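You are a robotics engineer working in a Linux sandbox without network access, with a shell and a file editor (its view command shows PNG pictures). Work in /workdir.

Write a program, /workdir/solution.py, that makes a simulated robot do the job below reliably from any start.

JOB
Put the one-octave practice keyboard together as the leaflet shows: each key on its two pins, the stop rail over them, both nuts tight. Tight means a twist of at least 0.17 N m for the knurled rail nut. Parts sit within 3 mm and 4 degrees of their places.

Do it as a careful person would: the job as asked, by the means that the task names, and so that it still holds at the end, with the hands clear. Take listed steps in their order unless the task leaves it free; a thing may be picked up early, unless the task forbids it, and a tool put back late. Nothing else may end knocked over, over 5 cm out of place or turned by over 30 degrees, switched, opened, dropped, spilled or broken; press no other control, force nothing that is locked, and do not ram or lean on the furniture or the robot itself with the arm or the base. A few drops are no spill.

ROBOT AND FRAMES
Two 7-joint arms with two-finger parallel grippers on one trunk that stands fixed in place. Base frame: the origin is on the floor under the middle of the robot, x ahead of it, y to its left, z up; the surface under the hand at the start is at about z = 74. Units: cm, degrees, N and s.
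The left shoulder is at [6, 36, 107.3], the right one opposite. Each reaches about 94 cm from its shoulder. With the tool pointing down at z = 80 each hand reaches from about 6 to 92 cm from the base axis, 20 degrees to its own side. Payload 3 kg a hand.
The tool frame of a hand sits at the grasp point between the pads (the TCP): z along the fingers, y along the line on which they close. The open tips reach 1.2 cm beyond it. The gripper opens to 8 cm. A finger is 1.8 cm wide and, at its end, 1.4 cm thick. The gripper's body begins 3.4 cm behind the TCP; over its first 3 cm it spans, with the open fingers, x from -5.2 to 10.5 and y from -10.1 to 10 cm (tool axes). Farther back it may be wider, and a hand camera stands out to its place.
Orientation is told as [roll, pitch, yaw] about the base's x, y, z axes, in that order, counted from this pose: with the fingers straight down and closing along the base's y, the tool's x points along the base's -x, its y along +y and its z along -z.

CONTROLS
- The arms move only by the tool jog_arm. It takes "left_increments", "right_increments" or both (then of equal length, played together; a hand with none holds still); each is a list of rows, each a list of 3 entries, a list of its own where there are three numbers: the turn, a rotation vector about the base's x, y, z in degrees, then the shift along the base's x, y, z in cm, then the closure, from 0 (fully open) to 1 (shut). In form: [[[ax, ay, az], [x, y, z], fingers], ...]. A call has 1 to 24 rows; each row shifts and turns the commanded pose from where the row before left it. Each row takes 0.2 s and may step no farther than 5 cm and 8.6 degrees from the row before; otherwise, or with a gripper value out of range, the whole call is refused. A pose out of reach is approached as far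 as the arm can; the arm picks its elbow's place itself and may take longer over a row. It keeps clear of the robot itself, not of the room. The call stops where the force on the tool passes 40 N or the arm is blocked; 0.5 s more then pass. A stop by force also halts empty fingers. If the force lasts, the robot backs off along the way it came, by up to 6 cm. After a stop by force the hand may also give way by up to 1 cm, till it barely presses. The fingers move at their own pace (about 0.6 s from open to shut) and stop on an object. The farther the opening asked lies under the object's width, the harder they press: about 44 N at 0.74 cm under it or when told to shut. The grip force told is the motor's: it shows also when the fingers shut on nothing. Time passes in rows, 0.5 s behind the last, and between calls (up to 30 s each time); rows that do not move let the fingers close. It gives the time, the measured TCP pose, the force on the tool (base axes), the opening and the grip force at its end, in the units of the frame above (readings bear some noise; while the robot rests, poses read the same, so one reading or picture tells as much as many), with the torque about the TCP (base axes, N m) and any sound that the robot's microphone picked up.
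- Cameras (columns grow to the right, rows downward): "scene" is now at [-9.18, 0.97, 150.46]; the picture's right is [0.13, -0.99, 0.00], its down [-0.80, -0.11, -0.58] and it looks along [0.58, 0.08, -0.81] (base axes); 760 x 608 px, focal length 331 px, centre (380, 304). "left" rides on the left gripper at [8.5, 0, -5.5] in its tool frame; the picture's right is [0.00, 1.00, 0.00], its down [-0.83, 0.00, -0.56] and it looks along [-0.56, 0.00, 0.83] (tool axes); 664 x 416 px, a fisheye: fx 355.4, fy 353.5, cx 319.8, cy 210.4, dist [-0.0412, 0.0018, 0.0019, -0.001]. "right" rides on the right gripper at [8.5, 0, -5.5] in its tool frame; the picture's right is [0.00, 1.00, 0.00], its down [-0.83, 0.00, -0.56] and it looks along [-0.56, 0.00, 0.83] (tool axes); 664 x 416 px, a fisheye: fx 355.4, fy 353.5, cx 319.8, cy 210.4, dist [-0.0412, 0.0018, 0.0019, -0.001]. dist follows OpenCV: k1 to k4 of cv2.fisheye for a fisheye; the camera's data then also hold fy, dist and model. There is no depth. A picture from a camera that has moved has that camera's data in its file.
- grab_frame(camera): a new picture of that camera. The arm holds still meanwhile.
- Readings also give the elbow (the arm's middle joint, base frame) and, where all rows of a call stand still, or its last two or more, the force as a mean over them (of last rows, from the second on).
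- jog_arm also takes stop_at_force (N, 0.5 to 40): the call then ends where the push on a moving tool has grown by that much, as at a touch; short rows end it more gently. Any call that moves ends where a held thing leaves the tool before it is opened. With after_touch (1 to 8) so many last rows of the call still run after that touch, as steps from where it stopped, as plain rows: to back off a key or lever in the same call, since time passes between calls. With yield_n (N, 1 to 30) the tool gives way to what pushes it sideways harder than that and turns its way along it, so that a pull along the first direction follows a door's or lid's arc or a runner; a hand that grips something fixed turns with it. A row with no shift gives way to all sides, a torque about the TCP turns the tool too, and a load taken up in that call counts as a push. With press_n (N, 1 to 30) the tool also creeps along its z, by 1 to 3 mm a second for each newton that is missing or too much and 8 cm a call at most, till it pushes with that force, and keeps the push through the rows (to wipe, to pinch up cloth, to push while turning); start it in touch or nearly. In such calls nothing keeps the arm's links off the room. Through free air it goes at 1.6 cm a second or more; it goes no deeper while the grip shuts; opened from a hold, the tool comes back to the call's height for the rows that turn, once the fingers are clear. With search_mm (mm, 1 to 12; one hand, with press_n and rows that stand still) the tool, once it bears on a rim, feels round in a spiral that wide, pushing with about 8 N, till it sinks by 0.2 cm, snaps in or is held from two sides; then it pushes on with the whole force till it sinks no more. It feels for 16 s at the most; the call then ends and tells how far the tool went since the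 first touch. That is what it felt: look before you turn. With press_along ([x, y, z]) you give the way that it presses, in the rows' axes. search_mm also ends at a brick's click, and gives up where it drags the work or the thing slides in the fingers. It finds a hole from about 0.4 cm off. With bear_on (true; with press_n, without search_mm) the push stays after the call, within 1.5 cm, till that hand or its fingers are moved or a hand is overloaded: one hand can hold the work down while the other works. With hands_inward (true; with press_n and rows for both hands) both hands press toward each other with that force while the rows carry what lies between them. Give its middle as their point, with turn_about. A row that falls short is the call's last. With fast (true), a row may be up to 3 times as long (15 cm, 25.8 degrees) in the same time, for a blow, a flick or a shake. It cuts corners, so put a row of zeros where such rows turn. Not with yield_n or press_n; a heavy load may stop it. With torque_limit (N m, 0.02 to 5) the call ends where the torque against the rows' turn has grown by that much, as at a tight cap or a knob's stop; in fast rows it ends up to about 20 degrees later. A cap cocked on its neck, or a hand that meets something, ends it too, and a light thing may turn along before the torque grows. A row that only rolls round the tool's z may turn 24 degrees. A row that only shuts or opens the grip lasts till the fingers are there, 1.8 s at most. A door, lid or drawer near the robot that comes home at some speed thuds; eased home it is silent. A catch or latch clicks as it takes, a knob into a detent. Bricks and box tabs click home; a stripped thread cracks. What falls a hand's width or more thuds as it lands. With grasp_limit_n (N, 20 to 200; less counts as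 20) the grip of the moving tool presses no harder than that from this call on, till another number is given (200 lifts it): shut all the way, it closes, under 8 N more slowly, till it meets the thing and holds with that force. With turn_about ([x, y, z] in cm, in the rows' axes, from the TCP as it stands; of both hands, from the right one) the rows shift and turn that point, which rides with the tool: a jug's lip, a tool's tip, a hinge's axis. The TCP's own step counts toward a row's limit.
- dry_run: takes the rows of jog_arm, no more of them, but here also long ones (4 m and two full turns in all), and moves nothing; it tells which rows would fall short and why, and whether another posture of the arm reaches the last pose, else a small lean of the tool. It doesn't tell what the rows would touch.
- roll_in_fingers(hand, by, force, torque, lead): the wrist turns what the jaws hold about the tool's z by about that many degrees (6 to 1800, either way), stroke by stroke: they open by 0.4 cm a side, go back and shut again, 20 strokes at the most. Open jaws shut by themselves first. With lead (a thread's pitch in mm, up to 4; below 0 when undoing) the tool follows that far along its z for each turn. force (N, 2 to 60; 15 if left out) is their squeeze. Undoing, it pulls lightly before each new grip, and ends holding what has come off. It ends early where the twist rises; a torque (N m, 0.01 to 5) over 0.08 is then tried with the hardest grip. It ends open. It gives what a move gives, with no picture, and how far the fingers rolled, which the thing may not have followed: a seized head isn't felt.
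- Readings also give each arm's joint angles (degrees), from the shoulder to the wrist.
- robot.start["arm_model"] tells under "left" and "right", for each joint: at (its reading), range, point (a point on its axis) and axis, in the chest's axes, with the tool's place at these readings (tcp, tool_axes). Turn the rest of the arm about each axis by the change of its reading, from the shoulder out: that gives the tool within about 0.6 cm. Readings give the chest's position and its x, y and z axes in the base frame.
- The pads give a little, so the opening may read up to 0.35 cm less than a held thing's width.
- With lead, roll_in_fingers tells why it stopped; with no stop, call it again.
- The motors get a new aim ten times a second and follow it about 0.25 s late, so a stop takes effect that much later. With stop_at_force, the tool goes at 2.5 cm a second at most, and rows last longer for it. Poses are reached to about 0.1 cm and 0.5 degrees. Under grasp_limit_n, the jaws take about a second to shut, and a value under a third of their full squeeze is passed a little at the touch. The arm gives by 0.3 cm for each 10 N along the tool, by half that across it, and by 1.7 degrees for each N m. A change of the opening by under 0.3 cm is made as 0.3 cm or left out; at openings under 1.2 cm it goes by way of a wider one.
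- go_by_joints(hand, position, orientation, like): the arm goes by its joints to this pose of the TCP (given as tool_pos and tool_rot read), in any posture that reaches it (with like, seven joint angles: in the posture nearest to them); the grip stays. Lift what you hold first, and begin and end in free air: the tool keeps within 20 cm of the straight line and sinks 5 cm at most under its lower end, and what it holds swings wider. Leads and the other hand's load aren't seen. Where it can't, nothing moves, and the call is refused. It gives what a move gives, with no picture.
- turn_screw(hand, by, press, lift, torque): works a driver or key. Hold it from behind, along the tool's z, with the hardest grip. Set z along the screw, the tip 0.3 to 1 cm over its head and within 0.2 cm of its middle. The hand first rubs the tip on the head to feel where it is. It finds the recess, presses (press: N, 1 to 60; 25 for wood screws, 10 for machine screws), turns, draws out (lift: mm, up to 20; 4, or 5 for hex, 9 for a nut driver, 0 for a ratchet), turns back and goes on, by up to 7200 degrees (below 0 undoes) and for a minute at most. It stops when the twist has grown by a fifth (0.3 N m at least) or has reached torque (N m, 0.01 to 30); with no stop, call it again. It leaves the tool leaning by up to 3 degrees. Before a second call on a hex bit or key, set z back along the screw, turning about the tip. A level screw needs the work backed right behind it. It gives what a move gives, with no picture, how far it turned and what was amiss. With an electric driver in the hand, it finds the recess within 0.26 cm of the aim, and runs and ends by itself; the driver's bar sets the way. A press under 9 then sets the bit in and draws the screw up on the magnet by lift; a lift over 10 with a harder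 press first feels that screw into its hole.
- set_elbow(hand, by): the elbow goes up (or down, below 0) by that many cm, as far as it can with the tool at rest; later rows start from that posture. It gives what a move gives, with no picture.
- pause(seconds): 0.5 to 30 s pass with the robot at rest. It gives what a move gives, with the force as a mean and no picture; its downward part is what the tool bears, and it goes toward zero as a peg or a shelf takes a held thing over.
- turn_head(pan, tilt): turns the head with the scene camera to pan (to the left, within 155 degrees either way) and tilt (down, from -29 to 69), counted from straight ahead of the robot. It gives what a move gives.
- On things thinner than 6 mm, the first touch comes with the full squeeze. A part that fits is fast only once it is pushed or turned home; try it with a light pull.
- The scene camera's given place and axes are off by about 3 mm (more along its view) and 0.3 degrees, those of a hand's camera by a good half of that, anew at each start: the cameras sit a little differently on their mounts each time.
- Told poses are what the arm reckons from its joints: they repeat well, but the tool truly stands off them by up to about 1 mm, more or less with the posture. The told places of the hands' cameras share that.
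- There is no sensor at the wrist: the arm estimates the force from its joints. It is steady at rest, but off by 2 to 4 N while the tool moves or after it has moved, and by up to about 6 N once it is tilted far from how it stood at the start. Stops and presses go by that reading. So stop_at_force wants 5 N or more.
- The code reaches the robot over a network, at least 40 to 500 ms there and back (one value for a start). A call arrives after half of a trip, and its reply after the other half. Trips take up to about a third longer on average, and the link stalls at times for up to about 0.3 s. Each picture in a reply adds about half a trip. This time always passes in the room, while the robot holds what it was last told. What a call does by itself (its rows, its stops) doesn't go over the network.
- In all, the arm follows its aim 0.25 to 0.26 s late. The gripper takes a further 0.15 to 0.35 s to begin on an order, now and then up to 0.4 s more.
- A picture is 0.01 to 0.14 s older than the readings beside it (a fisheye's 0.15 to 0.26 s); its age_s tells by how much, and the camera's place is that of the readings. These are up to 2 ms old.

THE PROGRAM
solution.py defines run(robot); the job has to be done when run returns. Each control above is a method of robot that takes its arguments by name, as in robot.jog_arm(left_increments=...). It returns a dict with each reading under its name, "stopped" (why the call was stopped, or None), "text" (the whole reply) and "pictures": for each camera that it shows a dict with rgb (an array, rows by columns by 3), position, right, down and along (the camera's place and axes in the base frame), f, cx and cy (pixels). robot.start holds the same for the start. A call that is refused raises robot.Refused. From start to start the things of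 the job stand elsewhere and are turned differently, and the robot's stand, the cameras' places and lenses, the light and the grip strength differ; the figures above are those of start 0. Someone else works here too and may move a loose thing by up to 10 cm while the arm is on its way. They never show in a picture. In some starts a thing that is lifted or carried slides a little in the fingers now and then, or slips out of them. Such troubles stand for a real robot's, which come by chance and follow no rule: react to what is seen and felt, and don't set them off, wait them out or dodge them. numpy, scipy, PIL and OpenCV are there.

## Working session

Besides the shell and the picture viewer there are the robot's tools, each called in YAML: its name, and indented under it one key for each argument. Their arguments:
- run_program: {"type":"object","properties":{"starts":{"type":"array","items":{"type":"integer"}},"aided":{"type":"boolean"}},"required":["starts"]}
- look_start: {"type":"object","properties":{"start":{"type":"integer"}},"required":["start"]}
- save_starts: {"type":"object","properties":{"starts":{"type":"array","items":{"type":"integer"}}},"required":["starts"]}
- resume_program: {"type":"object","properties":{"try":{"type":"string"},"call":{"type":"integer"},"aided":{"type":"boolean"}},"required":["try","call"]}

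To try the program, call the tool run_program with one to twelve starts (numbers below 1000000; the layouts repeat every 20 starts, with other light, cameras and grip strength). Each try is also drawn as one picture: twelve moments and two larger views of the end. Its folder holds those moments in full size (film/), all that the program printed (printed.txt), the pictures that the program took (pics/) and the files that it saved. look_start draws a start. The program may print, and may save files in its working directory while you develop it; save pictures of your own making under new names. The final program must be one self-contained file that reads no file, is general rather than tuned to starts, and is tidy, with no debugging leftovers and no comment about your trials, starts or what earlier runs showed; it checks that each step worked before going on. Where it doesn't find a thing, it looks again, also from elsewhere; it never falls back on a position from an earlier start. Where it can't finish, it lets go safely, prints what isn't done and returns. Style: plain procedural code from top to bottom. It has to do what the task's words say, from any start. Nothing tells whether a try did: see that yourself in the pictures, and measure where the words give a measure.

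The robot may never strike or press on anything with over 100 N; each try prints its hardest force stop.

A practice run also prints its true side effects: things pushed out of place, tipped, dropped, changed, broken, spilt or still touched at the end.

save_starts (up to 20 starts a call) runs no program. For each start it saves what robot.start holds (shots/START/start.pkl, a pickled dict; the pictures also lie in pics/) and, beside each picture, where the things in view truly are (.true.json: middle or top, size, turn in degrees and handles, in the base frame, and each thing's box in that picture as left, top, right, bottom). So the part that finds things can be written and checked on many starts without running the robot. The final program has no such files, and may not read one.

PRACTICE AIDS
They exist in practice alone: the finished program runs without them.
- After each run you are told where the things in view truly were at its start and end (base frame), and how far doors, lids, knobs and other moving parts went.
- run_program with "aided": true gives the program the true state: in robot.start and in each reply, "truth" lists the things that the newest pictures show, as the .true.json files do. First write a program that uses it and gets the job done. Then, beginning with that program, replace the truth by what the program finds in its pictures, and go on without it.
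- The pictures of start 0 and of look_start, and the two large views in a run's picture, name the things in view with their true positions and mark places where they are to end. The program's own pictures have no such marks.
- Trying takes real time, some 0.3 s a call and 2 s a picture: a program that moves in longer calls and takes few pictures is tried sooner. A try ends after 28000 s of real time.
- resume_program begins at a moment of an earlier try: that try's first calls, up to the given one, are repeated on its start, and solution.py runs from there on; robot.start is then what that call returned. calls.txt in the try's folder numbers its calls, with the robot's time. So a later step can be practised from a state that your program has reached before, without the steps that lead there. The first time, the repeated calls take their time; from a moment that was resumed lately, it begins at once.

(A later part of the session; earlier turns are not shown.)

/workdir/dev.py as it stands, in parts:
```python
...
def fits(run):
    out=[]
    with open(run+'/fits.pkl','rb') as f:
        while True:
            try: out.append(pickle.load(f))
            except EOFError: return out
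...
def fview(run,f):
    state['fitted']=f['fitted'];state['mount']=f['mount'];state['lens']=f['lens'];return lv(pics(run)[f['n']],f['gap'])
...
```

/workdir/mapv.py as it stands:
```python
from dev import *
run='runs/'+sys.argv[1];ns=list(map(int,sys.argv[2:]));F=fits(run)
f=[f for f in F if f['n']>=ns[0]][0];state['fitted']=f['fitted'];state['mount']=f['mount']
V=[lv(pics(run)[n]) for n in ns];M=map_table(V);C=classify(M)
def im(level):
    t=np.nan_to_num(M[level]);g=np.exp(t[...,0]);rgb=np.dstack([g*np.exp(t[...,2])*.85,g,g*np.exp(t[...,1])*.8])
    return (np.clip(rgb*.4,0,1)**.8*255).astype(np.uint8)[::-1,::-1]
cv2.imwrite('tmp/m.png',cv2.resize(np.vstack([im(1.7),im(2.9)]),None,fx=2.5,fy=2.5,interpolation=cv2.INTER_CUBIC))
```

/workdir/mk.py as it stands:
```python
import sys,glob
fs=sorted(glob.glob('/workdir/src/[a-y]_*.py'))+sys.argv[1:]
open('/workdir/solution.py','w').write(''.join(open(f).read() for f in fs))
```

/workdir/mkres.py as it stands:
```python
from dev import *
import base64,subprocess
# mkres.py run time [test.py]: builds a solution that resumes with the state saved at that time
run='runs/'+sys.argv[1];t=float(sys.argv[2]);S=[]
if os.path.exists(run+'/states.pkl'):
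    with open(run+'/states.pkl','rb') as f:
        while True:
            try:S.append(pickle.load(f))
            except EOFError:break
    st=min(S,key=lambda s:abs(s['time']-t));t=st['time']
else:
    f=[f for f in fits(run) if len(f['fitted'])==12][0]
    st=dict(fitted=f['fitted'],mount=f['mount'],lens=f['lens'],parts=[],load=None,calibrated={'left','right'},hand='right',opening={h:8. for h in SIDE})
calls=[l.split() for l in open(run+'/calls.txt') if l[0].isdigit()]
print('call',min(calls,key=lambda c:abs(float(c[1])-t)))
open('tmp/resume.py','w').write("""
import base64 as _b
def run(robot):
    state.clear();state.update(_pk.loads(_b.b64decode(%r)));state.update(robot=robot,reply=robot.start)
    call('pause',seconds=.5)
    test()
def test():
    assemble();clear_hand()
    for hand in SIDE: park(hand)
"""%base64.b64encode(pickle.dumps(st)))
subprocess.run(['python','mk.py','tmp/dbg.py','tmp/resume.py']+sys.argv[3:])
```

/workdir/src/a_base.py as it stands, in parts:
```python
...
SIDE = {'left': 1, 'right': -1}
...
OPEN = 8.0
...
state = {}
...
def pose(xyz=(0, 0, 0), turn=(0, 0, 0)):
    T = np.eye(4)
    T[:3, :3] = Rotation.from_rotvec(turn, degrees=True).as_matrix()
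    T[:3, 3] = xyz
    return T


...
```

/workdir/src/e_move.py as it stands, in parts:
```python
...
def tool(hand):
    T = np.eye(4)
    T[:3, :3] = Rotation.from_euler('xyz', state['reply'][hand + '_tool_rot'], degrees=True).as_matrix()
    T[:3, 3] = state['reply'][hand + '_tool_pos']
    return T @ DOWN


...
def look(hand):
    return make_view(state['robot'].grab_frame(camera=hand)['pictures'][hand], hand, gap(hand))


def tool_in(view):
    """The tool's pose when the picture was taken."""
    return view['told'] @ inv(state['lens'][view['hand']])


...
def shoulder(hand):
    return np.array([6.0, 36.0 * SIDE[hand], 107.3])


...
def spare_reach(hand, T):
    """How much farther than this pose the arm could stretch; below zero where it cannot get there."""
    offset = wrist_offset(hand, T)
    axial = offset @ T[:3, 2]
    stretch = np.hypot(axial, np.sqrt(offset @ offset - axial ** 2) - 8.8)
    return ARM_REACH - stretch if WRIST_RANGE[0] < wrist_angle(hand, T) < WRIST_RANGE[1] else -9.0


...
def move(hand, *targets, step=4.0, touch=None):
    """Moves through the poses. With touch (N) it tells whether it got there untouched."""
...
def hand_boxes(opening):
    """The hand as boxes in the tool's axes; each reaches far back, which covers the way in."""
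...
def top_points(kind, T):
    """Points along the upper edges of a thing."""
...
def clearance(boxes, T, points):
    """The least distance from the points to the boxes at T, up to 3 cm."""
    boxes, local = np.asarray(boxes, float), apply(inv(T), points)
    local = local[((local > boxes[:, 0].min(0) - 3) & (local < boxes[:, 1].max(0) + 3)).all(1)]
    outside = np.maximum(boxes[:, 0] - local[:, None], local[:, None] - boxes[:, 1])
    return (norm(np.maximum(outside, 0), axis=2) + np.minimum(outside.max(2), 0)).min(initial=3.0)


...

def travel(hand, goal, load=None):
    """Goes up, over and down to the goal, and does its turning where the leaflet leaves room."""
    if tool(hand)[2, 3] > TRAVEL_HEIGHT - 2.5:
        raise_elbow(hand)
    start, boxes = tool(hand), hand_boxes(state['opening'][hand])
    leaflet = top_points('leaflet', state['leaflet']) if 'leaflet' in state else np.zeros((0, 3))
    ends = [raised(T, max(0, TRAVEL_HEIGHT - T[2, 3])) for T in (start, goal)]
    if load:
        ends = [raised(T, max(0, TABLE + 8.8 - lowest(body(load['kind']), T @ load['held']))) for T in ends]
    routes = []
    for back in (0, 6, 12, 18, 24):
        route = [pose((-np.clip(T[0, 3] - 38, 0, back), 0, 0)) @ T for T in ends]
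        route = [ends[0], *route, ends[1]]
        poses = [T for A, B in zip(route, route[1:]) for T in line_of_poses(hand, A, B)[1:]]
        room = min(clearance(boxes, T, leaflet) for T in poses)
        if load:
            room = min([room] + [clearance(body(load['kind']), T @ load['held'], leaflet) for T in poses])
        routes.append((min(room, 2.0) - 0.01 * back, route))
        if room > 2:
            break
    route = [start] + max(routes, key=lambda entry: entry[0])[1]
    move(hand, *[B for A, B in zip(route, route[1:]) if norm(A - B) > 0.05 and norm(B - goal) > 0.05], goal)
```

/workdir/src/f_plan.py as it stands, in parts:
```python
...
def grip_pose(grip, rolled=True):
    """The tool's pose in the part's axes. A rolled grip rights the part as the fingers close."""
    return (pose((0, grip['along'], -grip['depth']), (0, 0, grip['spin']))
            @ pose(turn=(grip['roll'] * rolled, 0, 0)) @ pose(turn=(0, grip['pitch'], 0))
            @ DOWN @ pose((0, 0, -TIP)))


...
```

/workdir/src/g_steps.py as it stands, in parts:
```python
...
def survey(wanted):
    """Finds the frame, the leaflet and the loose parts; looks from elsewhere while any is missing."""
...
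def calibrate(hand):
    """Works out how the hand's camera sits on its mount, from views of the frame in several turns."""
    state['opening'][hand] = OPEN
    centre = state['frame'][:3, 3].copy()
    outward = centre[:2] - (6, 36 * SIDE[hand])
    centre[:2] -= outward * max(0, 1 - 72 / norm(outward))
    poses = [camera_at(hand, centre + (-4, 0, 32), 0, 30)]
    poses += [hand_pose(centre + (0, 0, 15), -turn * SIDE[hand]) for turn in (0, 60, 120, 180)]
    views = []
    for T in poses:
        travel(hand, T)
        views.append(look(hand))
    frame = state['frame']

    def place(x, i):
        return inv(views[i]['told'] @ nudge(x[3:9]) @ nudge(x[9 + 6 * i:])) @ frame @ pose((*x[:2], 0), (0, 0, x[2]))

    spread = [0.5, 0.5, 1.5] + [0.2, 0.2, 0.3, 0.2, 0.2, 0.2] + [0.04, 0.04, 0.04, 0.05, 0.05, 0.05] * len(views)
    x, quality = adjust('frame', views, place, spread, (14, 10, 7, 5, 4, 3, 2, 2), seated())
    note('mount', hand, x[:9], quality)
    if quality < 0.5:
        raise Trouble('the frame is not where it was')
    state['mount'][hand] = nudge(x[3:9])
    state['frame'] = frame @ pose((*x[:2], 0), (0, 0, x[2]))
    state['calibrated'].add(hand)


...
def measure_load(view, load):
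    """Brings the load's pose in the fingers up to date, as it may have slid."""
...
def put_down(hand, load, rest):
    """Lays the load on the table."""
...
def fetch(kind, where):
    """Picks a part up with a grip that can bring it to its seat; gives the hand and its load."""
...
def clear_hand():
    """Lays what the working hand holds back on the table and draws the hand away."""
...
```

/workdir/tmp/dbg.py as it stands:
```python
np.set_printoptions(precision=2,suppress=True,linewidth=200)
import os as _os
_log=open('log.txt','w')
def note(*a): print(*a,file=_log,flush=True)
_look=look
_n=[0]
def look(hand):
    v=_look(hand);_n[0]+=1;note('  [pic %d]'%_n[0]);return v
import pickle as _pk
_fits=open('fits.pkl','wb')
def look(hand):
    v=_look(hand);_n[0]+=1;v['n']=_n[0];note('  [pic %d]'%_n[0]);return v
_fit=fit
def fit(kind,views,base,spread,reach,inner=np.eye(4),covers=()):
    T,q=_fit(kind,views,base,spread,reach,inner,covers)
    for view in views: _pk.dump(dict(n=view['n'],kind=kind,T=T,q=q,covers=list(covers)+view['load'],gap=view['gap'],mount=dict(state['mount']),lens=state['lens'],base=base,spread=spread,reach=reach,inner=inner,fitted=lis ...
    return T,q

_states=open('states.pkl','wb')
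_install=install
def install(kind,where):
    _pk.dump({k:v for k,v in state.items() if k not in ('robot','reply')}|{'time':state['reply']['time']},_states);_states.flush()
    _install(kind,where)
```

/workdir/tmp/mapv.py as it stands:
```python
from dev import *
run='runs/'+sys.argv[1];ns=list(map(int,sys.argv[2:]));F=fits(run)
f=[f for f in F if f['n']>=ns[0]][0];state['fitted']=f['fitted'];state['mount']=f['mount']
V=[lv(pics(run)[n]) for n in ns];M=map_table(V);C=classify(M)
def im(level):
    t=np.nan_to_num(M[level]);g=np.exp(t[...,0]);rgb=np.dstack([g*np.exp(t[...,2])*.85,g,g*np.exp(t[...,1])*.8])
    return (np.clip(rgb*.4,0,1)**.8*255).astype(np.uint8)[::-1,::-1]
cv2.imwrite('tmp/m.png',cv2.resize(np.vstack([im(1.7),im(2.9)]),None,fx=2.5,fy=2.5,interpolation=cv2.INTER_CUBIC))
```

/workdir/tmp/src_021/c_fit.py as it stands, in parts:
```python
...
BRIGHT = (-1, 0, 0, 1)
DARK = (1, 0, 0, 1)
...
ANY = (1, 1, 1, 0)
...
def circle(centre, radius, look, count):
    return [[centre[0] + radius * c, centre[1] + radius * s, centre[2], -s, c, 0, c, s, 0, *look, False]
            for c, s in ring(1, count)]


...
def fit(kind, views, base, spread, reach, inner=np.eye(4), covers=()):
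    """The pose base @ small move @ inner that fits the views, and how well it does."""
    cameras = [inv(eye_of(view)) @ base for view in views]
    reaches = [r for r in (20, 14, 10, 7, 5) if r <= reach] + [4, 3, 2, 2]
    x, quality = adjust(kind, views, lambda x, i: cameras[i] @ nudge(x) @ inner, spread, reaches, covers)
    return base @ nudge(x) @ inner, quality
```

View /workdir/tmp/m.png

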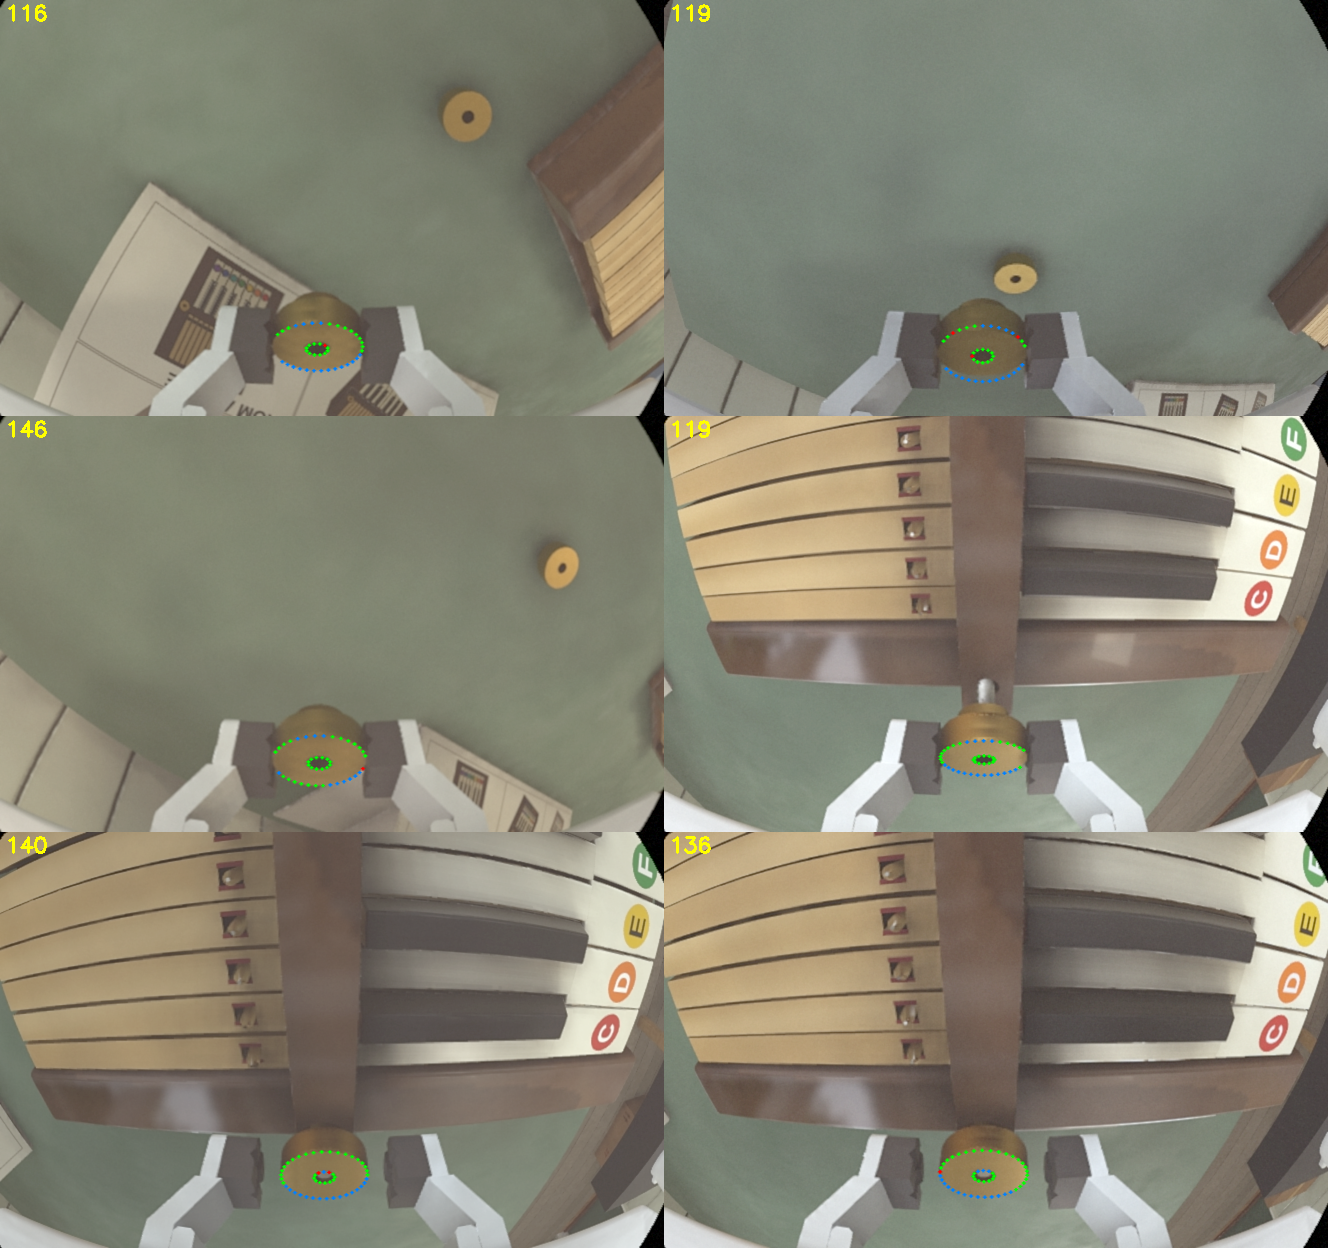

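```bash
cd /workdir && python - <<'E'
import cv2,numpy as np,subprocess
out=[]
for run,ns,box in (('022_start25',range(80,88),(330,760,80,600)),('022_start25',range(107,115),(330,1170,80,600)),('022_start25',range(141,149),(330,1170,80,600)),('022_start31',range(64,72),(330,1170,80,600))):
    subprocess.run(['python','mapv.py',run]+list(map(str,ns)))
    im=cv2.imread('tmp/m.png')[60:600,200:1000].copy();cv2.putText(im,run+' %d'%ns[0],(5,20),0,.7,(0,255,255),2);out.append(im)
cv2.imwrite('tmp/m.png',np.vstack([np.hstack(out[:2]),np.hstack(out[2:])]))
E
for s in 25 31; do grep -n -B6 "held thing left" runs/022_start$s/log.txt | grep -v TROUBLE | cut -c1-170; done
```

```text
330-  grip {'along': 3.5, 'spin': 90, 'depth': 0.95, 'opening': 2.22}
331-    lean 3 left [-7.0, 19.3, 14.6, 130.3, -9.7, 31.7, 18.5] 12 [58.81 28.36 85.11]
332-  [pic 79]
333-  close A q1.00 [-0.01 -0.    0.   -0.01 -0.   -0.  ]
334-  at [-0.03  0.03  0.04  0.1  -0.   -0.09]
335-  gap 1.19
336:STOP stopped in row 3 (left hand): the held thing left the tool; the commanded pose is now the measured one
--
432-  grip {'along': 3.5, 'spin': 90, 'depth': 0.75, 'opening': 2.22, 'cost': 1.6}
433-    lean 4 right [36.8, 26.8, -18.6, 118.5, 13.6, 37.0, 8.5] 18 [ 61.87 -17.59  85.21]
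434-  [pic 106]
435-  close B q0.75 [-0.03 -0.03  0.   -0.01 -0.   -0.05]
436-  at [ 0.04  0.02  0.01  0.2   0.2  -0.23]
437-  gap 1.19
438:STOP stopped in row 4 (right hand): the held thing left the tool; the commanded pose is now the measured one
--
559-  grip {'along': 2.6, 'spin': 90, 'roll': 10, 'depth': 0.95, 'opening': 1.77, 'cost': 5.59}
560-    lean 5 right [40.8, 33.6, -18.9, 107.6, 16.0, 41.3, 6.9] 17 [ 64.51 -11.18  85.03]
561-  [pic 140]
562-  close black q0.97 [ 0.03 -0.03 -0.01 -0.01  0.   -0.11]
563-  at [ 0.03  0.02  0.    0.1   0.   -0.  ]
564-  gap 1.19
565:STOP stopped in row 4 (right hand): the held thing left the tool; the commanded pose is now the measured one
268-  close G q0.96 [-0.09  0.01 -0.   -0.01  0.   -0.02]
269-  at [ 0.1  -0.04  0.04  0.3  -0.1  -0.16]
270-  gap 1.17
271-  [pic 63]
272-  held q1.00 [-0.07 -0.05  0.08  0.    0.72  0.06]
273-    lean 5 right [17.7, 35.9, -20.5, 104.0, 17.1, 43.4, -64.9] -54 [ 70.87 -37.28  85.05]
274:STOP stopped in row 7 (right hand): the held thing left the tool; the commanded pose is now the measured one
```

View /workdir/tmp/m.png

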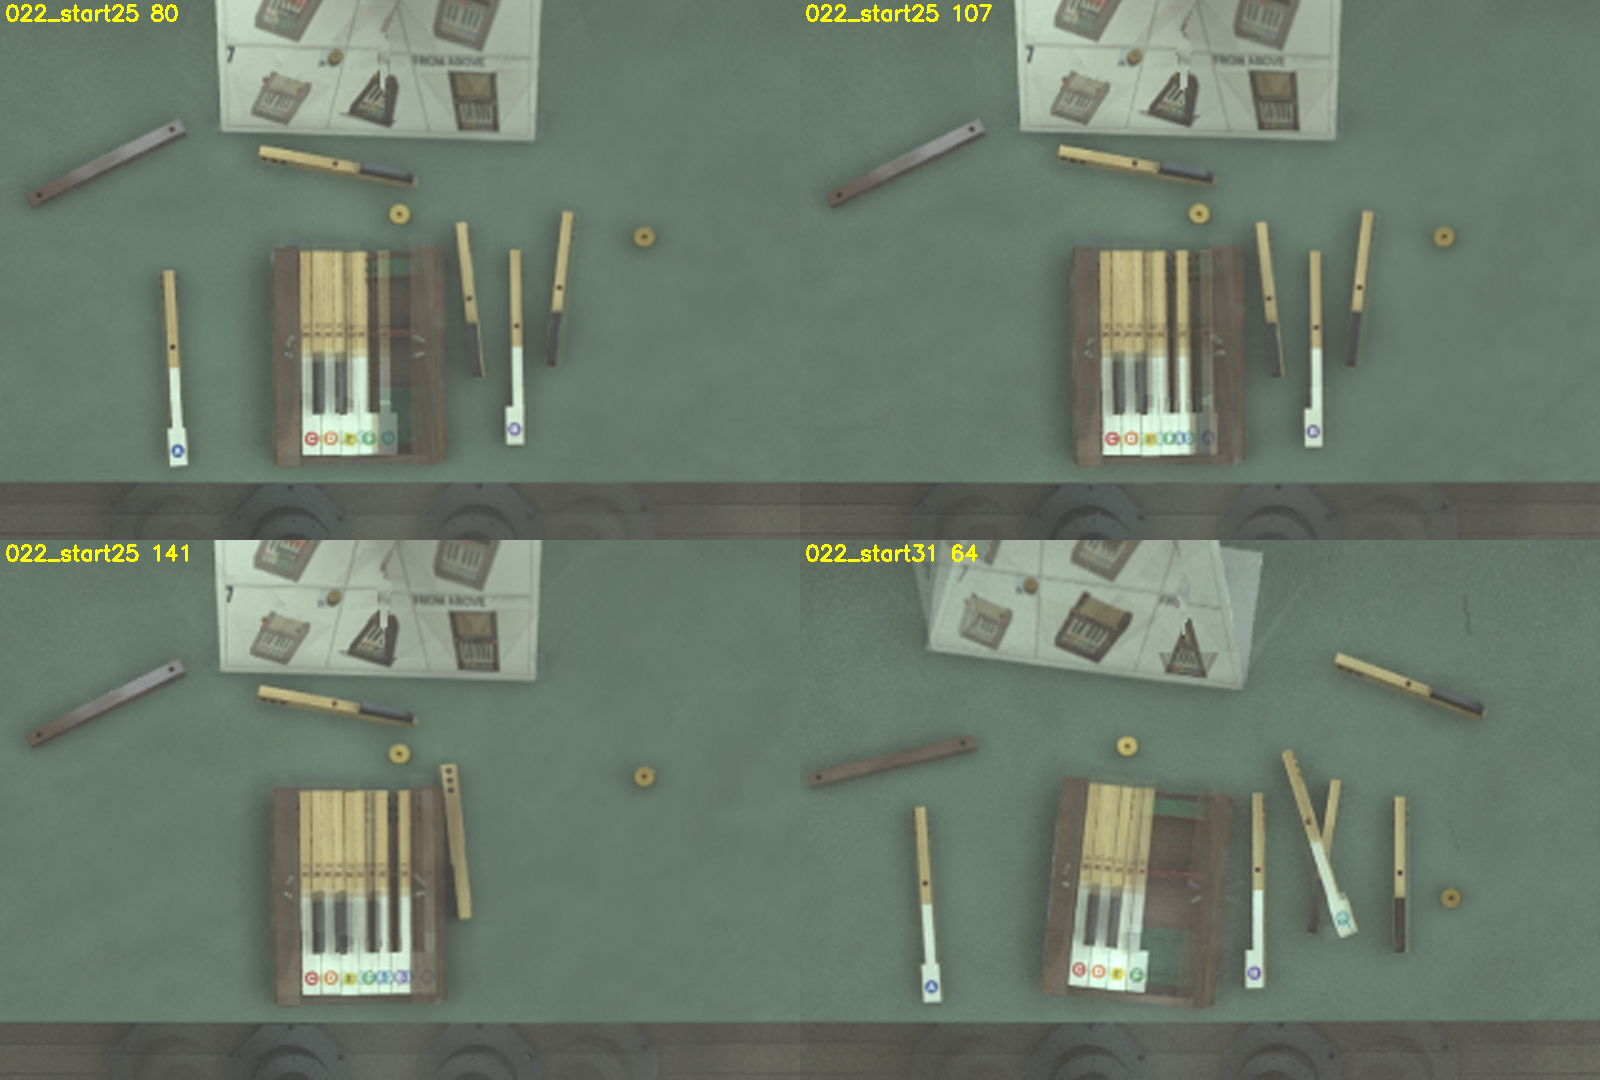

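```bash
cd /workdir && head -3 runs/022_start25/calls.txt | cut -c1-300; grep -n -B3 -A1 "held thing" runs/022_start25/calls.txt runs/022_start31/calls.txt | cut -c1-260; for s in 24 25 26 27 28 29 30 31 32 33 34; do echo $s $(grep "^  gap" runs/022_start$s/log.txt | awk '{printf "%s ",$2}'); done; python - <<'E'
import glob,re
for d in sorted(glob.glob('/workdir/runs/02[12]*')):
    o=[];first=False
    for l in open(d+'/log.txt'):
        if l.startswith('  gap'): first=True
        if l.startswith('  held') and float(l.split()[1][1:])>.58:
            n=[float(x) for x in l[l.index('[')+1:l.index(']')].split()]
            if abs(n[2])>.1 or abs(n[4])>1 : o.append('%s%.2f/%.2f/%.1f'%('' if first else '*',n[0],n[2],n[4]))
            first=False
    print(d[-11:],' '.join(o))
E
```

```text
1 3.5 s jog_arm
2 5.1 s jog_arm
3 5.2 s grab_frame
24 1.18
25 1.19 1.19 1.19 1.19 1.19 1.19 1.19 1.19 1.19 1.19 1.19 1.19 1.19 1.19
26 1.19 1.19 1.19 1.19 1.19 1.19 1.19 1.19 1.19 1.19 1.19 1.19 1.72 2.48 2.61
27 1.17 1.17 1.17 1.17 1.17 1.17 1.17 1.17 1.17 1.17 1.17 1.17 1.75 2.53 2.51 2.46 2.46 2.46
28 1.17 1.17 1.17 1.17 1.17 1.17 1.17 1.17 1.17 1.17 1.17 1.17 1.72 2.58 2.45 2.6
29 1.17 1.17 1.17 1.17 1.17 1.17 1.17 1.17 1.19 1.17 1.17 1.17 1.72 2.6 2.44
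30 1.17 1.17 1.17 1.17 1.17 1.17 1.17 1.17 1.17 1.17 1.17 1.17 1.73 2.44 2.44 2.44 2.44 2.44
31 1.17 1.16 1.17 1.16 1.16 1.17 1.17
32 1.15 1.15 1.15 1.15 1.15 1.15 1.15 1.15 1.15 1.15 1.15 1.15 1.71 2.6 2.54 2.6
33 1.18 1.18 1.18 1.18 1.18 1.18 1.18 1.18 1.18 1.18 1.18 1.18 1.72 2.6 2.56 2.46
34 1.15 1.15 1.15 1.15 1.15 1.15 1.15 1.15 1.15 1.15 1.15 1.15 1.7 2.5 2.45 2.45 2.45 2.45 2.45
/021_start0 0.01/0.05/1.1 0.00/-0.09/1.1
/021_start1 0.07/-0.02/1.2
/021_start2 *-0.03/-0.01/2.4 0.09/0.01/1.1
/021_start3 0.05/0.01/1.0 0.02/-0.22/1.3 0.02/0.04/1.0
022_start24 
022_start25 *0.04/0.23/0.1 -0.03/0.06/1.1 0.11/-0.15/0.2
022_start26 0.15/-0.08/1.8 *0.05/0.32/-3.2 0.04/0.24/-0.5 *0.04/0.13/-0.2 0.03/0.08/1.1 0.03/0.05/1.0 0.01/0.05/1.1 0.07/0.13/0.6
022_start27 -0.01/0.08/1.2 -0.04/-0.16/2.1 -0.00/0.02/1.0 -0.05/0.01/1.1 0.00/0.08/1.4
022_start28 0.02/0.05/1.2 0.00/0.04/1.4
022_start29 0.07/0.11/0.5 0.04/-0.12/-1.0
022_start30 0.09/0.08/1.1
022_start31 -0.05/-0.11/1.0 *-0.02/0.17/2.5
022_start32 *0.05/0.28/-1.7 *0.04/0.22/-1.2 *-0.03/0.03/2.4
022_start33 0.02/0.06/1.1
022_start34 0.01/-0.10/1.3 0.03/0.05/1.3
022_start39 
```

```bash
cd /workdir && cat > tmp/test.py <<'E'

_grips=grips
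def grips(kind):
    return [dict(g,depth=1.6) for g in _grips(kind) if g['depth']>.9]
def test():
    for i in range(7):
        try:
            hand,load=fetch('A',9)
            print('held',(load['held']@grip_pose(load['grip'],False))[:3,3],state['reply'][hand+'_gripper_force'])
            T=tool(hand)
            move(hand,pose((0,6,0))@T,T)
            measure_load(look(hand),load)
            print(' carried',(load['held']@grip_pose(load['grip'],False))[:3,3])
            put_down(hand,load,load['taken_from'])
        except Trouble as t:
            print(t);state['load']=None;clear_hand();survey(['A','B','black','black','black'])
E
grep -n "^A 9\|^B 11\|^black 8" runs/022_start25/log.txt; python mkres.py 022_start25 $(grep -m1 "^A 9" runs/022_start25/log.txt | awk '{print $NF}') tmp/test.py
```

```text
325:A 9 left {'along': 3.5, 'spin': 90, 'depth': 0.95, 'opening': 2.22} False 344.6
398:A 9 left {'along': 3.5, 'spin': 90, 'depth': 0.95, 'opening': 2.22} False 425.4
427:B 11 right {'along': 3.5, 'spin': 90, 'depth': 0.75, 'opening': 2.22, 'cost': 1.6} False 465.9
498:B 11 right {'along': 3.5, 'spin': 90, 'depth': 0.75, 'opening': 2.22, 'cost': 1.6} False 547.6
555:black 8 right {'along': 2.6, 'spin': 90, 'roll': 10, 'depth': 0.95, 'opening': 1.77, 'cost': 5.59} False 608.6
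622:black 8 left {'along': 1.8, 'spin': 90, 'roll': -16, 'depth': 0.75, 'opening': 2.22, 'cost': 8.61} False 685.1
call ['236', '344.6', 's', 'jog_arm']
```

resume_program:
  try: "022_start25"
  call: 236

```text
start 25: the program ran to its end; ended at 575 s after 161 calls; force stops 0; side effects: none; picture: runs/023_start25/film.png
truly, at the start (base frame, cm): keyboard frame middle [54.3, 3.5, 78.0], turned -89.0 degrees; yellow-dotted white key middle [53.0, 19.9, 74.9], turned -84.0 degrees; black key middle [80.0, 6.3, 75.4], turned -10.0 degrees; blue-dotted white key middle [52.7, 28.0, 74.9], turned -87.0 degrees; red-dotted white key middle [58.0, 35.6, 74.9], turned -92.0 degrees; black key middle [55.1, 40.9, 75.4], turned -96.0 degrees; green-dotted white key middle [55.7, 50.2, 74.9], turned 68.0 degrees; black key middle [61.9, -11.5, 75.4], turned -84.0 degrees; purple-dotted white key middle [55.6, -17.3, 74.9], turned -89.0 degrees; black key middle [63.4, -23.5, 75.4], turned -96.0 degrees; orange-dotted white key middle [66.0, -28.7, 74.9], turned -93.0 degrees; black key middle [51.3, -35.6, 75.4], turned -95.0 degrees; teal-dotted white key middle [60.1, -43.1, 74.9], turned -88.0 degrees; key stop rail middle [80.4, 37.1, 74.7], turned -64.0 degrees; knurled rail nut middle [70.4, -34.8, 74.7], turned -107.0 degrees; knurled rail nut middle [73.5, -2.1, 74.7], turned 39.0 degrees
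truly, at the end (base frame, cm): keyboard frame middle [54.3, 3.5, 78.0], turned -89.0 degrees; yellow-dotted white key middle [54.5, 5.8, 78.2], turned -90.0 degrees; black key middle [80.0, 6.3, 75.4], turned -10.0 degrees; blue-dotted white key middle [52.9, 28.1, 74.9], turned -87.0 degrees; red-dotted white key middle [54.6, 10.5, 78.2], turned -89.0 degrees; black key middle [57.3, 9.6, 78.7], turned -89.0 degrees; green-dotted white key middle [54.7, 3.6, 78.2], turned -89.0 degrees; black key middle [61.9, -11.5, 75.4], turned -84.0 degrees; purple-dotted white key middle [55.6, -17.3, 74.9], turned -89.0 degrees; black key middle [63.4, -23.5, 75.4], turned -96.0 degrees; orange-dotted white key middle [54.7, 8.2, 78.2], turned -89.0 degrees; black key middle [57.3, 7.0, 78.7], turned -89.0 degrees; teal-dotted white key middle [54.7, 1.2, 78.2], turned -89.0 degrees; key stop rail middle [80.4, 37.1, 74.7], turned -64.0 degrees; knurled rail nut middle [70.4, -34.8, 74.7], turned -107.0 degrees; knurled rail nut middle [73.5, -2.1, 74.7], turned 39.0 degrees
the left arm was stopped: stopped in row 4 (left hand): the held thing left the tool; the commanded pose is now the measured one
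held [0.04 0.03 0.02] 22.2
 carried [0.04 0.03 0.03]
held [0.03 0.03 0.06] 21.9
 carried [0.03 0.03 0.06]
held [0.05 0.03 0.02] 22.0
 carried [0.05 0.03 0.02]
held [-0.05  0.03  0.03] 22.4
 carried [-0.05  0.03  0.03]
held [0.01 0.03 0.26] 22.0
 carried [0.01 0.03 0.26]
held [0.01 0.04 0.08] 21.6
 carried [0.01 0.03 0.08]
```

```bash
cd /workdir && for s in 26 29 33 34; do echo == $s; awk '/^nut/{p=1} p' runs/022_start$s/log.txt | grep -E "^nut|  in |  frame|TROUBLE|  roll" | grep -v "survey" | cut -c1-100 | awk '/  roll/{if(!r)print "  roll...";r=1;next}{r=0;print}' | grep -v "frame wide" | awk '/  frame/{f=$2;next}{print $0,f}' ; done | head -70; echo; grep "  roll" runs/022_start28/log.txt runs/022_start32/log.txt | sed 's/the twist at the wrist rose to the torque asked for/TWIST/' | cut -c19-220
```

```text
== 26
nut -1 right {'spin': 30, 'depth': 0.95, 'opening': 3.6} False 568.3 
  in [0.05 0.04 0.81] [-0.3, -0.9, 1.0] q1.00
  in [0.05 0.07 0.82] [0.1, -0.7, 1.3] q1.00
  in [0.05 0.11 0.94] [-1.0, -1.6, 3.0] q1.00
  in [0.07 0.07 0.83] [-0.8, -1.6, 2.1] q1.00
  in [0.09 0.05 0.16] [-2.2, -2.9, 1.5] q1.00
  roll... q1.00
TROUBLE the nut is not on its stud 773.9 q1.00
  roll... q1.00
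nut 1 left {'spin': 345, 'depth': 0.95, 'opening': 3.6} False 870.0 q1.00
  in [-0.01 -0.    0.1 ] [0.1, 1.4, -0.1] q1.00
  roll... q1.00
== 29
nut -1 right {'spin': 30, 'depth': 0.95, 'opening': 3.6} False 526.3 
  in [0.05 0.01 0.79] [0.6, -0.4, -1.1] q1.00
  in [0.08 0.03 0.85] [0.5, -0.7, 2.8] q1.00
  in [ 0.15 -0.04  0.76] [1.8, -1.1, 1.2] q1.00
  in [-0.02  0.07  0.14] [1.1, -1.1, 1.3] q0.96
  roll... q0.96
nut 1 right {'spin': 45, 'depth': 0.95, 'opening': 3.6} False 757.7 q1.00
  in [-0.01 -0.04  0.11] [-0.2, -2.7, 1.6] q1.00
  roll... q1.00
== 33
nut -1 right {'spin': 60, 'depth': 0.95, 'opening': 3.6} False 678.3 
  in [0.12 0.02 0.77] [0.5, 0.1, -0.3] q1.00
TROUBLE the nut is not to be made out in the fingers 723.9 q1.00
nut -1 right {'spin': 60, 'depth': 0.95, 'opening': 3.6} False 773.8 q0.91
  in [0.07 0.   0.14] [0.5, -1.0, 0.9] q1.00
  roll... q1.00
TROUBLE the nut is not on its stud 968.8 q1.00
  roll... q1.00
nut 1 right {'spin': 60, 'depth': 0.95, 'opening': 3.6} False 1086.4 q1.00
  in [ 0.04 -0.01  0.1 ] [-0.4, -0.2, -0.3] q1.00
  roll... q1.00
== 34
nut -1 right {'spin': 45, 'depth': 0.95, 'opening': 3.6} False 616.5 
TROUBLE the nut is not to be made out in the fingers 636.3 
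nut -1 right {'spin': 45, 'depth': 0.95, 'opening': 3.6} False 674.9 q0.33
TROUBLE the nut is not to be made out in the fingers 692.7 q0.33
nut -1 right {'spin': 45, 'depth': 0.95, 'opening': 3.6} False 731.5 q0.32
TROUBLE the nut is not to be made out in the fingers 748.3 q0.32
nut -1 right {'spin': 45, 'depth': 0.95, 'opening': 3.6} False 786.9 q0.25
TROUBLE the nut is not to be made out in the fingers 804.1 q0.25
nut -1 right {'spin': 45, 'depth': 0.95, 'opening': 3.6} False 844.8 q0.36
  in [ 0.01 -0.02  0.11] [-0.4, -1.2, -0.7] q1.00
  roll... q1.00
nut 1 right {'spin': 60, 'depth': 0.95, 'opening': 3.6} False 1045.6 q1.00
  in [-0.04  0.03  0.83] [-0.2, -1.4, -0.4] q0.92
  in [-0.05  0.04  0.84] [-0.2, -2.2, -0.8] q0.85
  in [-0.    0.06  0.12] [0.1, -1.9, 0.5] q0.85
  roll... q0.85

og.txt:  roll None 720.0 6 -37.3 [0.03 0.04 0.83] [1.0, -0.6, 87.6] [-0.06, 0.05, -0.04] 761.7
og.txt:  roll None 720.0 6 -34.7 [0.05 0.07 0.46] [0.0, 0.9, 87.2] [0.04, 0.24, -0.07] 814.5
og.txt:  roll None 720.0 6 -33.7 [0.01 0.05 0.39] [0.0, -0.3, 86.2] [-0.15, 0.14, -0.13] 867.2
og.txt:  roll TWIST 335.0 7 -49.4 [0.05 0.07 0.18] [0.0, 0.0, 103.3] [-0.19, 0.05, 0.05] 923.4
og.txt:  roll the arm has no room for the strokes 174.0 10 119.8 [0.04 0.1  0.45] [0.0, -0.3, -100.1] [-0.02, 0.37, -0.06] 979.8
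og.txt:  roll TWIST 609.0 8 -16.1 [-0.04  0.12  0.54] [0.2, -0.5, 53.6] [-0.17, 0.08, -0.02] 1054.9
og.txt:  roll TWIST 287.0 6 62.8 [0.01 0.07 0.34] [0.0, 0.1, -33.3] [-0.1, 0.16, 0.07] 1107.0
og.txt:  roll TWIST 44.0 5 -57.5 [-0.02  0.17  0.27] [0.0, -0.2, 100.1] [-0.22, 0.24, -0.02] 1147.1
og.txt:  roll None 720.0 5 85.3 [ 0.04 -0.06  1.17] [-0.7, -0.2, -60.8] [0.14, 0.08, -0.02] 1272.1
og.txt:  roll None 720.0 5 85.9 [ 0.03 -0.04  0.56] [-0.2, -0.7, -61.2] [0.01, 0.11, -0.03] 1325.1
og.txt:  roll None 720.0 5 85.4 [ 0.05 -0.07  0.43] [-0.1, 0.3, -61.3] [0.07, 0.03, -0.03] 1378.1
og.txt:  roll TWIST 179.0 3 31.8 [ 0.11 -0.06  0.33] [0.0, 0.1, -0.4] [-0.02, 0.02, 0.01] 1406.8
og.txt:  roll TWIST 2.0 2 34.6 [ 0.13 -0.09  0.33] [0.0, 0.0, -3.4] [-0.01, 0.02, -0.02] 1420.7
og.txt:  roll None 720.0 6 -42.3 [ 0.04 -0.02  0.66] [0.6, 0.1, 95.1] [-0.33, 0.11, -0.02] 737.7
og.txt:  roll None 720.0 6 -38.3 [ 0.05 -0.05  0.31] [-0.3, 0.4, 94.3] [-0.06, 0.18, 0.02] 794.0
og.txt:  roll None 720.0 6 -37.8 [ 0.09 -0.02  0.21] [-0.2, -0.4, 94.3] [-0.22, 0.39, -0.19] 849.0
og.txt:  roll TWIST 247.0 5 28.3 [ 0.03 -0.01  0.38] [0.0, -0.1, 20.4] [-0.1, 0.19, 0.0] 890.4
og.txt:  roll TWIST 1.0 2 30.0 [ 0.05 -0.01  0.36] [0.0, -0.1, 18.5] [-0.06, 0.2, -0.03] 905.7
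og.txt:  roll None 720.0 5 94.2 [ 0.06 -0.03  0.77] [-0.3, -0.6, -70.9] [0.19, 0.18, -0.08] 1035.0
og.txt:  roll None 720.0 5 94.3 [ 0.1  -0.01  0.44] [-0.2, -0.4, -71.4] [-0.16, 0.15, -0.06] 1088.5
og.txt:  roll None 720.0 5 94.4 [0.07 0.02 0.31] [0.0, -0.7, -71.4] [-0.23, 0.14, -0.08] 1142.2
og.txt:  roll TWIST 11.0 2 -38.3 [ 0.01 -0.04  0.27] [-0.2, -0.4, 78.1] [-0.12, 0.31, 0.07] 1167.7
```

```bash
cd /workdir && python - <<'E'
def edit(p,*pairs):
    s=open(p).read()
    for a,b in pairs:
        assert s.count(a)==1,(p,a,s.count(a))
        s=s.replace(a,b)
    open(p,'w').write(s)
edit('src/e_move.py',("def travel(hand, goal, load=None):",'''def within_reach(hand, T):
    """The pose, drawn back towards the shoulder until the arm gets there and the leaflet leaves room."""
    leaflet = top_points('leaflet', state['leaflet'])
    back = (shoulder(hand) - T[:3, 3]) * (1, 1, 0)
    for _ in range(30):
        if spare_reach(hand, T) > 1.5 and clearance(hand_boxes(OPEN), T, leaflet) > 2:
            break
        T = pose(back / norm(back)) @ T
    return T


def travel(hand, goal, load=None):'''))
edit('src/g_steps.py',("""    centre = state['frame'][:3, 3].copy()
    outward = centre[:2] - (6, 36 * SIDE[hand])
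    centre[:2] -= outward * max(0, 1 - 72 / norm(outward))
""","""    centre = state['frame'][:3, 3]
"""),("""    for T in poses:
        travel(hand, T)
""","""    for T in poses:
        travel(hand, within_reach(hand, T))
"""))
E
cat > t6.py <<'E'
from dev import *
import glob
# nut rim: compare looks on all nut fits
base=outline
def mk(look,low):
    def o(kind):
        if kind!='nut': return base(kind)
        return np.array(circle((0,0,0),1.25,look,36)+circle((0,0,0),0.3,DARK,12))
    return o
res={}
for run in sorted(glob.glob('runs/022*')):
    F=[f for f in fits(run) if f['kind']=='nut'];seen=set()
    for f in F:
        if f['n'] in seen or f['gap']>7 : continue
        seen.add(f['n']);v=fview(run,f);o=[]
        for name,look in (('B',BRIGHT),('any',ANY),('brass',(0,-1,1,1)),('mix',(-0.3,-1,1,1))):
            outline=mk(look,0);T,q=fit('nut',[v],f['base'],np.maximum(f['spread'],(.1,.1,.1,.5,.5,.1)),7,f['inner'],f['covers'])
            d=(inv(tool_in(v))@T)[:3,3];o.append('%s %.2f %s'%(name,q,d))
        if len(seen)%4==1:print(run[-2:],f['n'],f['gap'],' | '.join(o))
E
python t6.py
```

```text
26 121 3.63 B 1.00 [ 0.11 -0.    2.65] | any 1.00 [ 0.11 -0.    2.65] | brass 1.00 [ 0.11 -0.    2.65] | mix 1.00 [ 0.11 -0.    2.65]
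26 125 2.48 B 0.74 [-0.04  0.05  0.25] | any 0.74 [-0.04  0.05  0.25] | brass 0.74 [-0.04  0.05  0.25] | mix 0.74 [-0.04  0.05  0.25]
26 129 2.48 B 0.74 [-0.04  0.05  0.25] | any 0.74 [-0.04  0.05  0.25] | brass 0.74 [-0.04  0.05  0.25] | mix 0.74 [-0.04  0.05  0.25]
26 133 2.48 B 0.74 [-0.05  0.05  0.25] | any 0.74 [-0.05  0.05  0.25] | brass 0.74 [-0.05  0.05  0.25] | mix 0.74 [-0.05  0.05  0.25]
26 137 2.48 B 0.79 [-0.04  0.05  0.25] | any 0.79 [-0.04  0.05  0.25] | brass 0.79 [-0.04  0.05  0.25] | mix 0.79 [-0.04  0.05  0.25]
26 162 3.66 B 0.96 [ 0.12 -0.    2.67] | any 0.96 [ 0.12 -0.    2.67] | brass 0.96 [ 0.12 -0.    2.67] | mix 0.96 [ 0.12 -0.    2.67]
26 166 2.57 B 1.00 [0.08 0.   0.3 ] | any 1.00 [0.08 0.   0.3 ] | brass 1.00 [0.08 0.   0.3 ] | mix 1.00 [0.08 0.   0.3 ]
27 115 3.61 B 1.00 [ 0.03 -0.04  2.7 ] | any 1.00 [ 0.03 -0.04  2.7 ] | brass 1.00 [ 0.03 -0.04  2.7 ] | mix 1.00 [ 0.03 -0.04  2.7 ]
27 137 3.63 B 1.00 [-0.    0.02  2.71] | any 1.00 [-0.    0.02  2.71] | brass 1.00 [-0.    0.02  2.71] | mix 1.00 [-0.    0.02  2.71]
27 159 3.56 B 1.00 [-0.03  0.02  2.75] | any 1.00 [-0.03  0.02  2.75] | brass 1.00 [-0.03  0.02  2.75] | mix 1.00 [-0.03  0.02  2.75]
28 122 3.62 B 0.00 [-0.    0.03  2.62] | any 0.00 [-0.    0.03  2.62] | brass 0.00 [-0.    0.03  2.62] | mix 0.00 [-0.    0.03  2.62]
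28 135 2.58 B 0.61 [-0.04  0.    0.33] | any 0.61 [-0.04  0.    0.33] | brass 0.61 [-0.04  0.    0.33] | mix 0.61 [-0.04  0.    0.33]
28 139 3.86 B 0.58 [-0.06  0.01  0.35] | any 0.58 [-0.06  0.01  0.35] | brass 0.58 [-0.06  0.01  0.35] | mix 0.58 [-0.06  0.01  0.35]
28 143 3.94 B 0.96 [0.06 0.   0.3 ] | any 0.96 [0.06 0.   0.3 ] | brass 0.96 [0.06 0.   0.3 ] | mix 0.96 [0.06 0.   0.3 ]
28 150 3.59 B 1.00 [0.   0.03 2.72] | any 1.00 [0.   0.03 2.72] | brass 1.00 [0.   0.03 2.72] | mix 1.00 [0.   0.03 2.72]
28 154 2.6 B 1.00 [-0.11  0.    0.24] | any 1.00 [-0.11  0.    0.24] | brass 1.00 [-0.11  0.    0.24] | mix 1.00 [-0.11  0.    0.24]
28 158 4.06 B 0.75 [-0.01  0.01  0.27] | any 0.75 [-0.01  0.01  0.27] | brass 0.75 [-0.01  0.01  0.27] | mix 0.75 [-0.01  0.01  0.27]
29 118 3.56 B 1.00 [ 0.14 -0.    2.76] | any 1.00 [ 0.14 -0.    2.76] | brass 1.00 [ 0.14 -0.    2.76] | mix 1.00 [ 0.14 -0.    2.76]
29 122 2.6 B 0.96 [-0.05  0.02  0.29] | any 0.96 [-0.05  0.02  0.29] | brass 0.96 [-0.05  0.02  0.29] | mix 0.96 [-0.05  0.02  0.29]
29 126 2.6 B 0.94 [-0.07  0.02  0.3 ] | any 0.94 [-0.07  0.02  0.3 ] | brass 0.94 [-0.07  0.02  0.3 ] | mix 0.94 [-0.07  0.02  0.3 ]
29 130 2.62 B 0.96 [-0.07  0.01  0.31] | any 0.96 [-0.07  0.01  0.31] | brass 0.96 [-0.07  0.01  0.31] | mix 0.96 [-0.07  0.01  0.31]
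29 134 4.05 B 0.17 [ 0.03 -0.01  0.2 ] | any 0.17 [ 0.03 -0.01  0.2 ] | brass 0.17 [ 0.03 -0.01  0.2 ] | mix 0.17 [ 0.03 -0.01  0.2 ]
29 140 2.44 B 0.95 [0.09 0.02 0.29] | any 0.95 [0.09 0.02 0.29] | brass 0.95 [0.09 0.02 0.29] | mix 0.95 [0.09 0.02 0.29]
29 144 3.87 B 0.88 [0.14 0.01 0.35] | any 0.88 [0.14 0.01 0.35] | brass 0.88 [0.14 0.01 0.35] | mix 0.88 [0.14 0.01 0.35]
30 118 3.6 B 0.96 [-0.02 -0.03  2.69] | any 0.96 [-0.02 -0.03  2.69] | brass 0.96 [-0.02 -0.03  2.69] | mix 0.96 [-0.02 -0.03  2.69]
30 140 3.61 B 1.00 [ 0.06 -0.01  2.69] | any 1.00 [ 0.06 -0.01  2.69] | brass 1.00 [ 0.06 -0.01  2.69] | mix 1.00 [ 0.06 -0.01  2.69]
30 162 3.64 B 1.00 [-0.   -0.15  2.77] | any 1.00 [-0.   -0.15  2.77] | brass 1.00 [-0.   -0.15  2.77] | mix 1.00 [-0.   -0.15  2.77]
32 122 3.56 B 1.00 [ 0.   -0.01  2.68] | any 1.00 [ 0.   -0.01  2.68] | brass 1.00 [ 0.   -0.01  2.68] | mix 1.00 [ 0.   -0.01  2.68]
32 126 2.6 B 0.87 [-0.02  0.06  0.27] | any 0.87 [-0.02  0.06  0.27] | brass 0.87 [-0.02  0.06  0.27] | mix 0.87 [-0.02  0.06  0.27]
32 130 3.88 B 0.62 [0.01 0.05 0.33] | any 0.62 [0.01 0.05 0.33] | brass 0.62 [0.01 0.05 0.33] | mix 0.62 [0.01 0.05 0.33]
32 137 3.66 B 1.00 [0.07 0.11 2.66] | any 1.00 [0.07 0.11 2.66] | brass 1.00 [0.07 0.11 2.66] | mix 1.00 [0.07 0.11 2.66]
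32 141 2.6 B 1.00 [0.   0.06 0.28] | any 1.00 [0.   0.06 0.28] | brass 1.00 [0.   0.06 0.28] | mix 1.00 [0.   0.06 0.28]
33 112 3.57 B 1.00 [0.05 0.12 2.63] | any 1.00 [0.05 0.12 2.63] | brass 1.00 [0.05 0.12 2.63] | mix 1.00 [0.05 0.12 2.63]
33 116 2.6 B 0.67 [0.1  0.08 0.24] | any 0.67 [0.1  0.08 0.24] | brass 0.67 [0.1  0.08 0.24] | mix 0.67 [0.1  0.08 0.24]
33 129 3.57 B 1.00 [0.08 0.11 2.65] | any 1.00 [0.08 0.11 2.65] | brass 1.00 [0.08 0.11 2.65] | mix 1.00 [0.08 0.11 2.65]
33 133 2.52 B 0.78 [0.02 0.09 0.28] | any 0.78 [0.02 0.09 0.28] | brass 0.78 [0.02 0.09 0.28] | mix 0.78 [0.02 0.09 0.28]
33 158 3.63 B 1.00 [0.12 0.07 2.66] | any 1.00 [0.12 0.07 2.66] | brass 1.00 [0.12 0.07 2.66] | mix 1.00 [0.12 0.07 2.66]
33 162 2.46 B 1.00 [0.12 0.09 0.24] | any 1.00 [0.12 0.09 0.24] | brass 1.00 [0.12 0.09 0.24] | mix 1.00 [0.12 0.09 0.24]
34 145 3.6 B 0.92 [-0.05  0.13  2.62] | any 0.92 [-0.05  0.13  2.62] | brass 0.92 [-0.05  0.13  2.62] | mix 0.92 [-0.05  0.13  2.62]
34 167 3.58 B 1.00 [0.03 0.   2.7 ] | any 1.00 [0.03 0.   2.7 ] | brass 1.00 [0.03 0.   2.7 ] | mix 1.00 [0.03 0.   2.7 ]
34 189 3.62 B 1.00 [ 0.02 -0.01  2.74] | any 1.00 [ 0.02 -0.01  2.74] | brass 1.00 [ 0.02 -0.01  2.74] | mix 1.00 [ 0.02 -0.01  2.74]
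34 193 2.45 B 0.85 [ 0.09 -0.04  0.28] | any 0.85 [ 0.09 -0.04  0.28] | brass 0.85 [ 0.09 -0.04  0.28] | mix 0.85 [ 0.09 -0.04  0.28]
34 199 3.62 B 1.00 [0.03 0.02 2.62] | any 1.00 [0.03 0.02 2.62] | brass 1.00 [0.03 0.02 2.62] | mix 1.00 [0.03 0.02 2.62]
34 203 2.45 B 1.00 [ 0.06 -0.04  0.29] | any 1.00 [ 0.06 -0.04  0.29] | brass 1.00 [ 0.06 -0.04  0.29] | mix 1.00 [ 0.06 -0.04  0.29]
34 207 2.45 B 1.00 [ 0.05 -0.04  0.29] | any 1.00 [ 0.05 -0.04  0.29] | brass 1.00 [ 0.05 -0.04  0.29] | mix 1.00 [ 0.05 -0.04  0.29]
34 211 3.88 B 1.00 [-0.03 -0.05  0.33] | any 1.00 [-0.03 -0.05  0.33] | brass 1.00 [-0.03 -0.05  0.33] | mix 1.00 [-0.03 -0.05  0.33]
```

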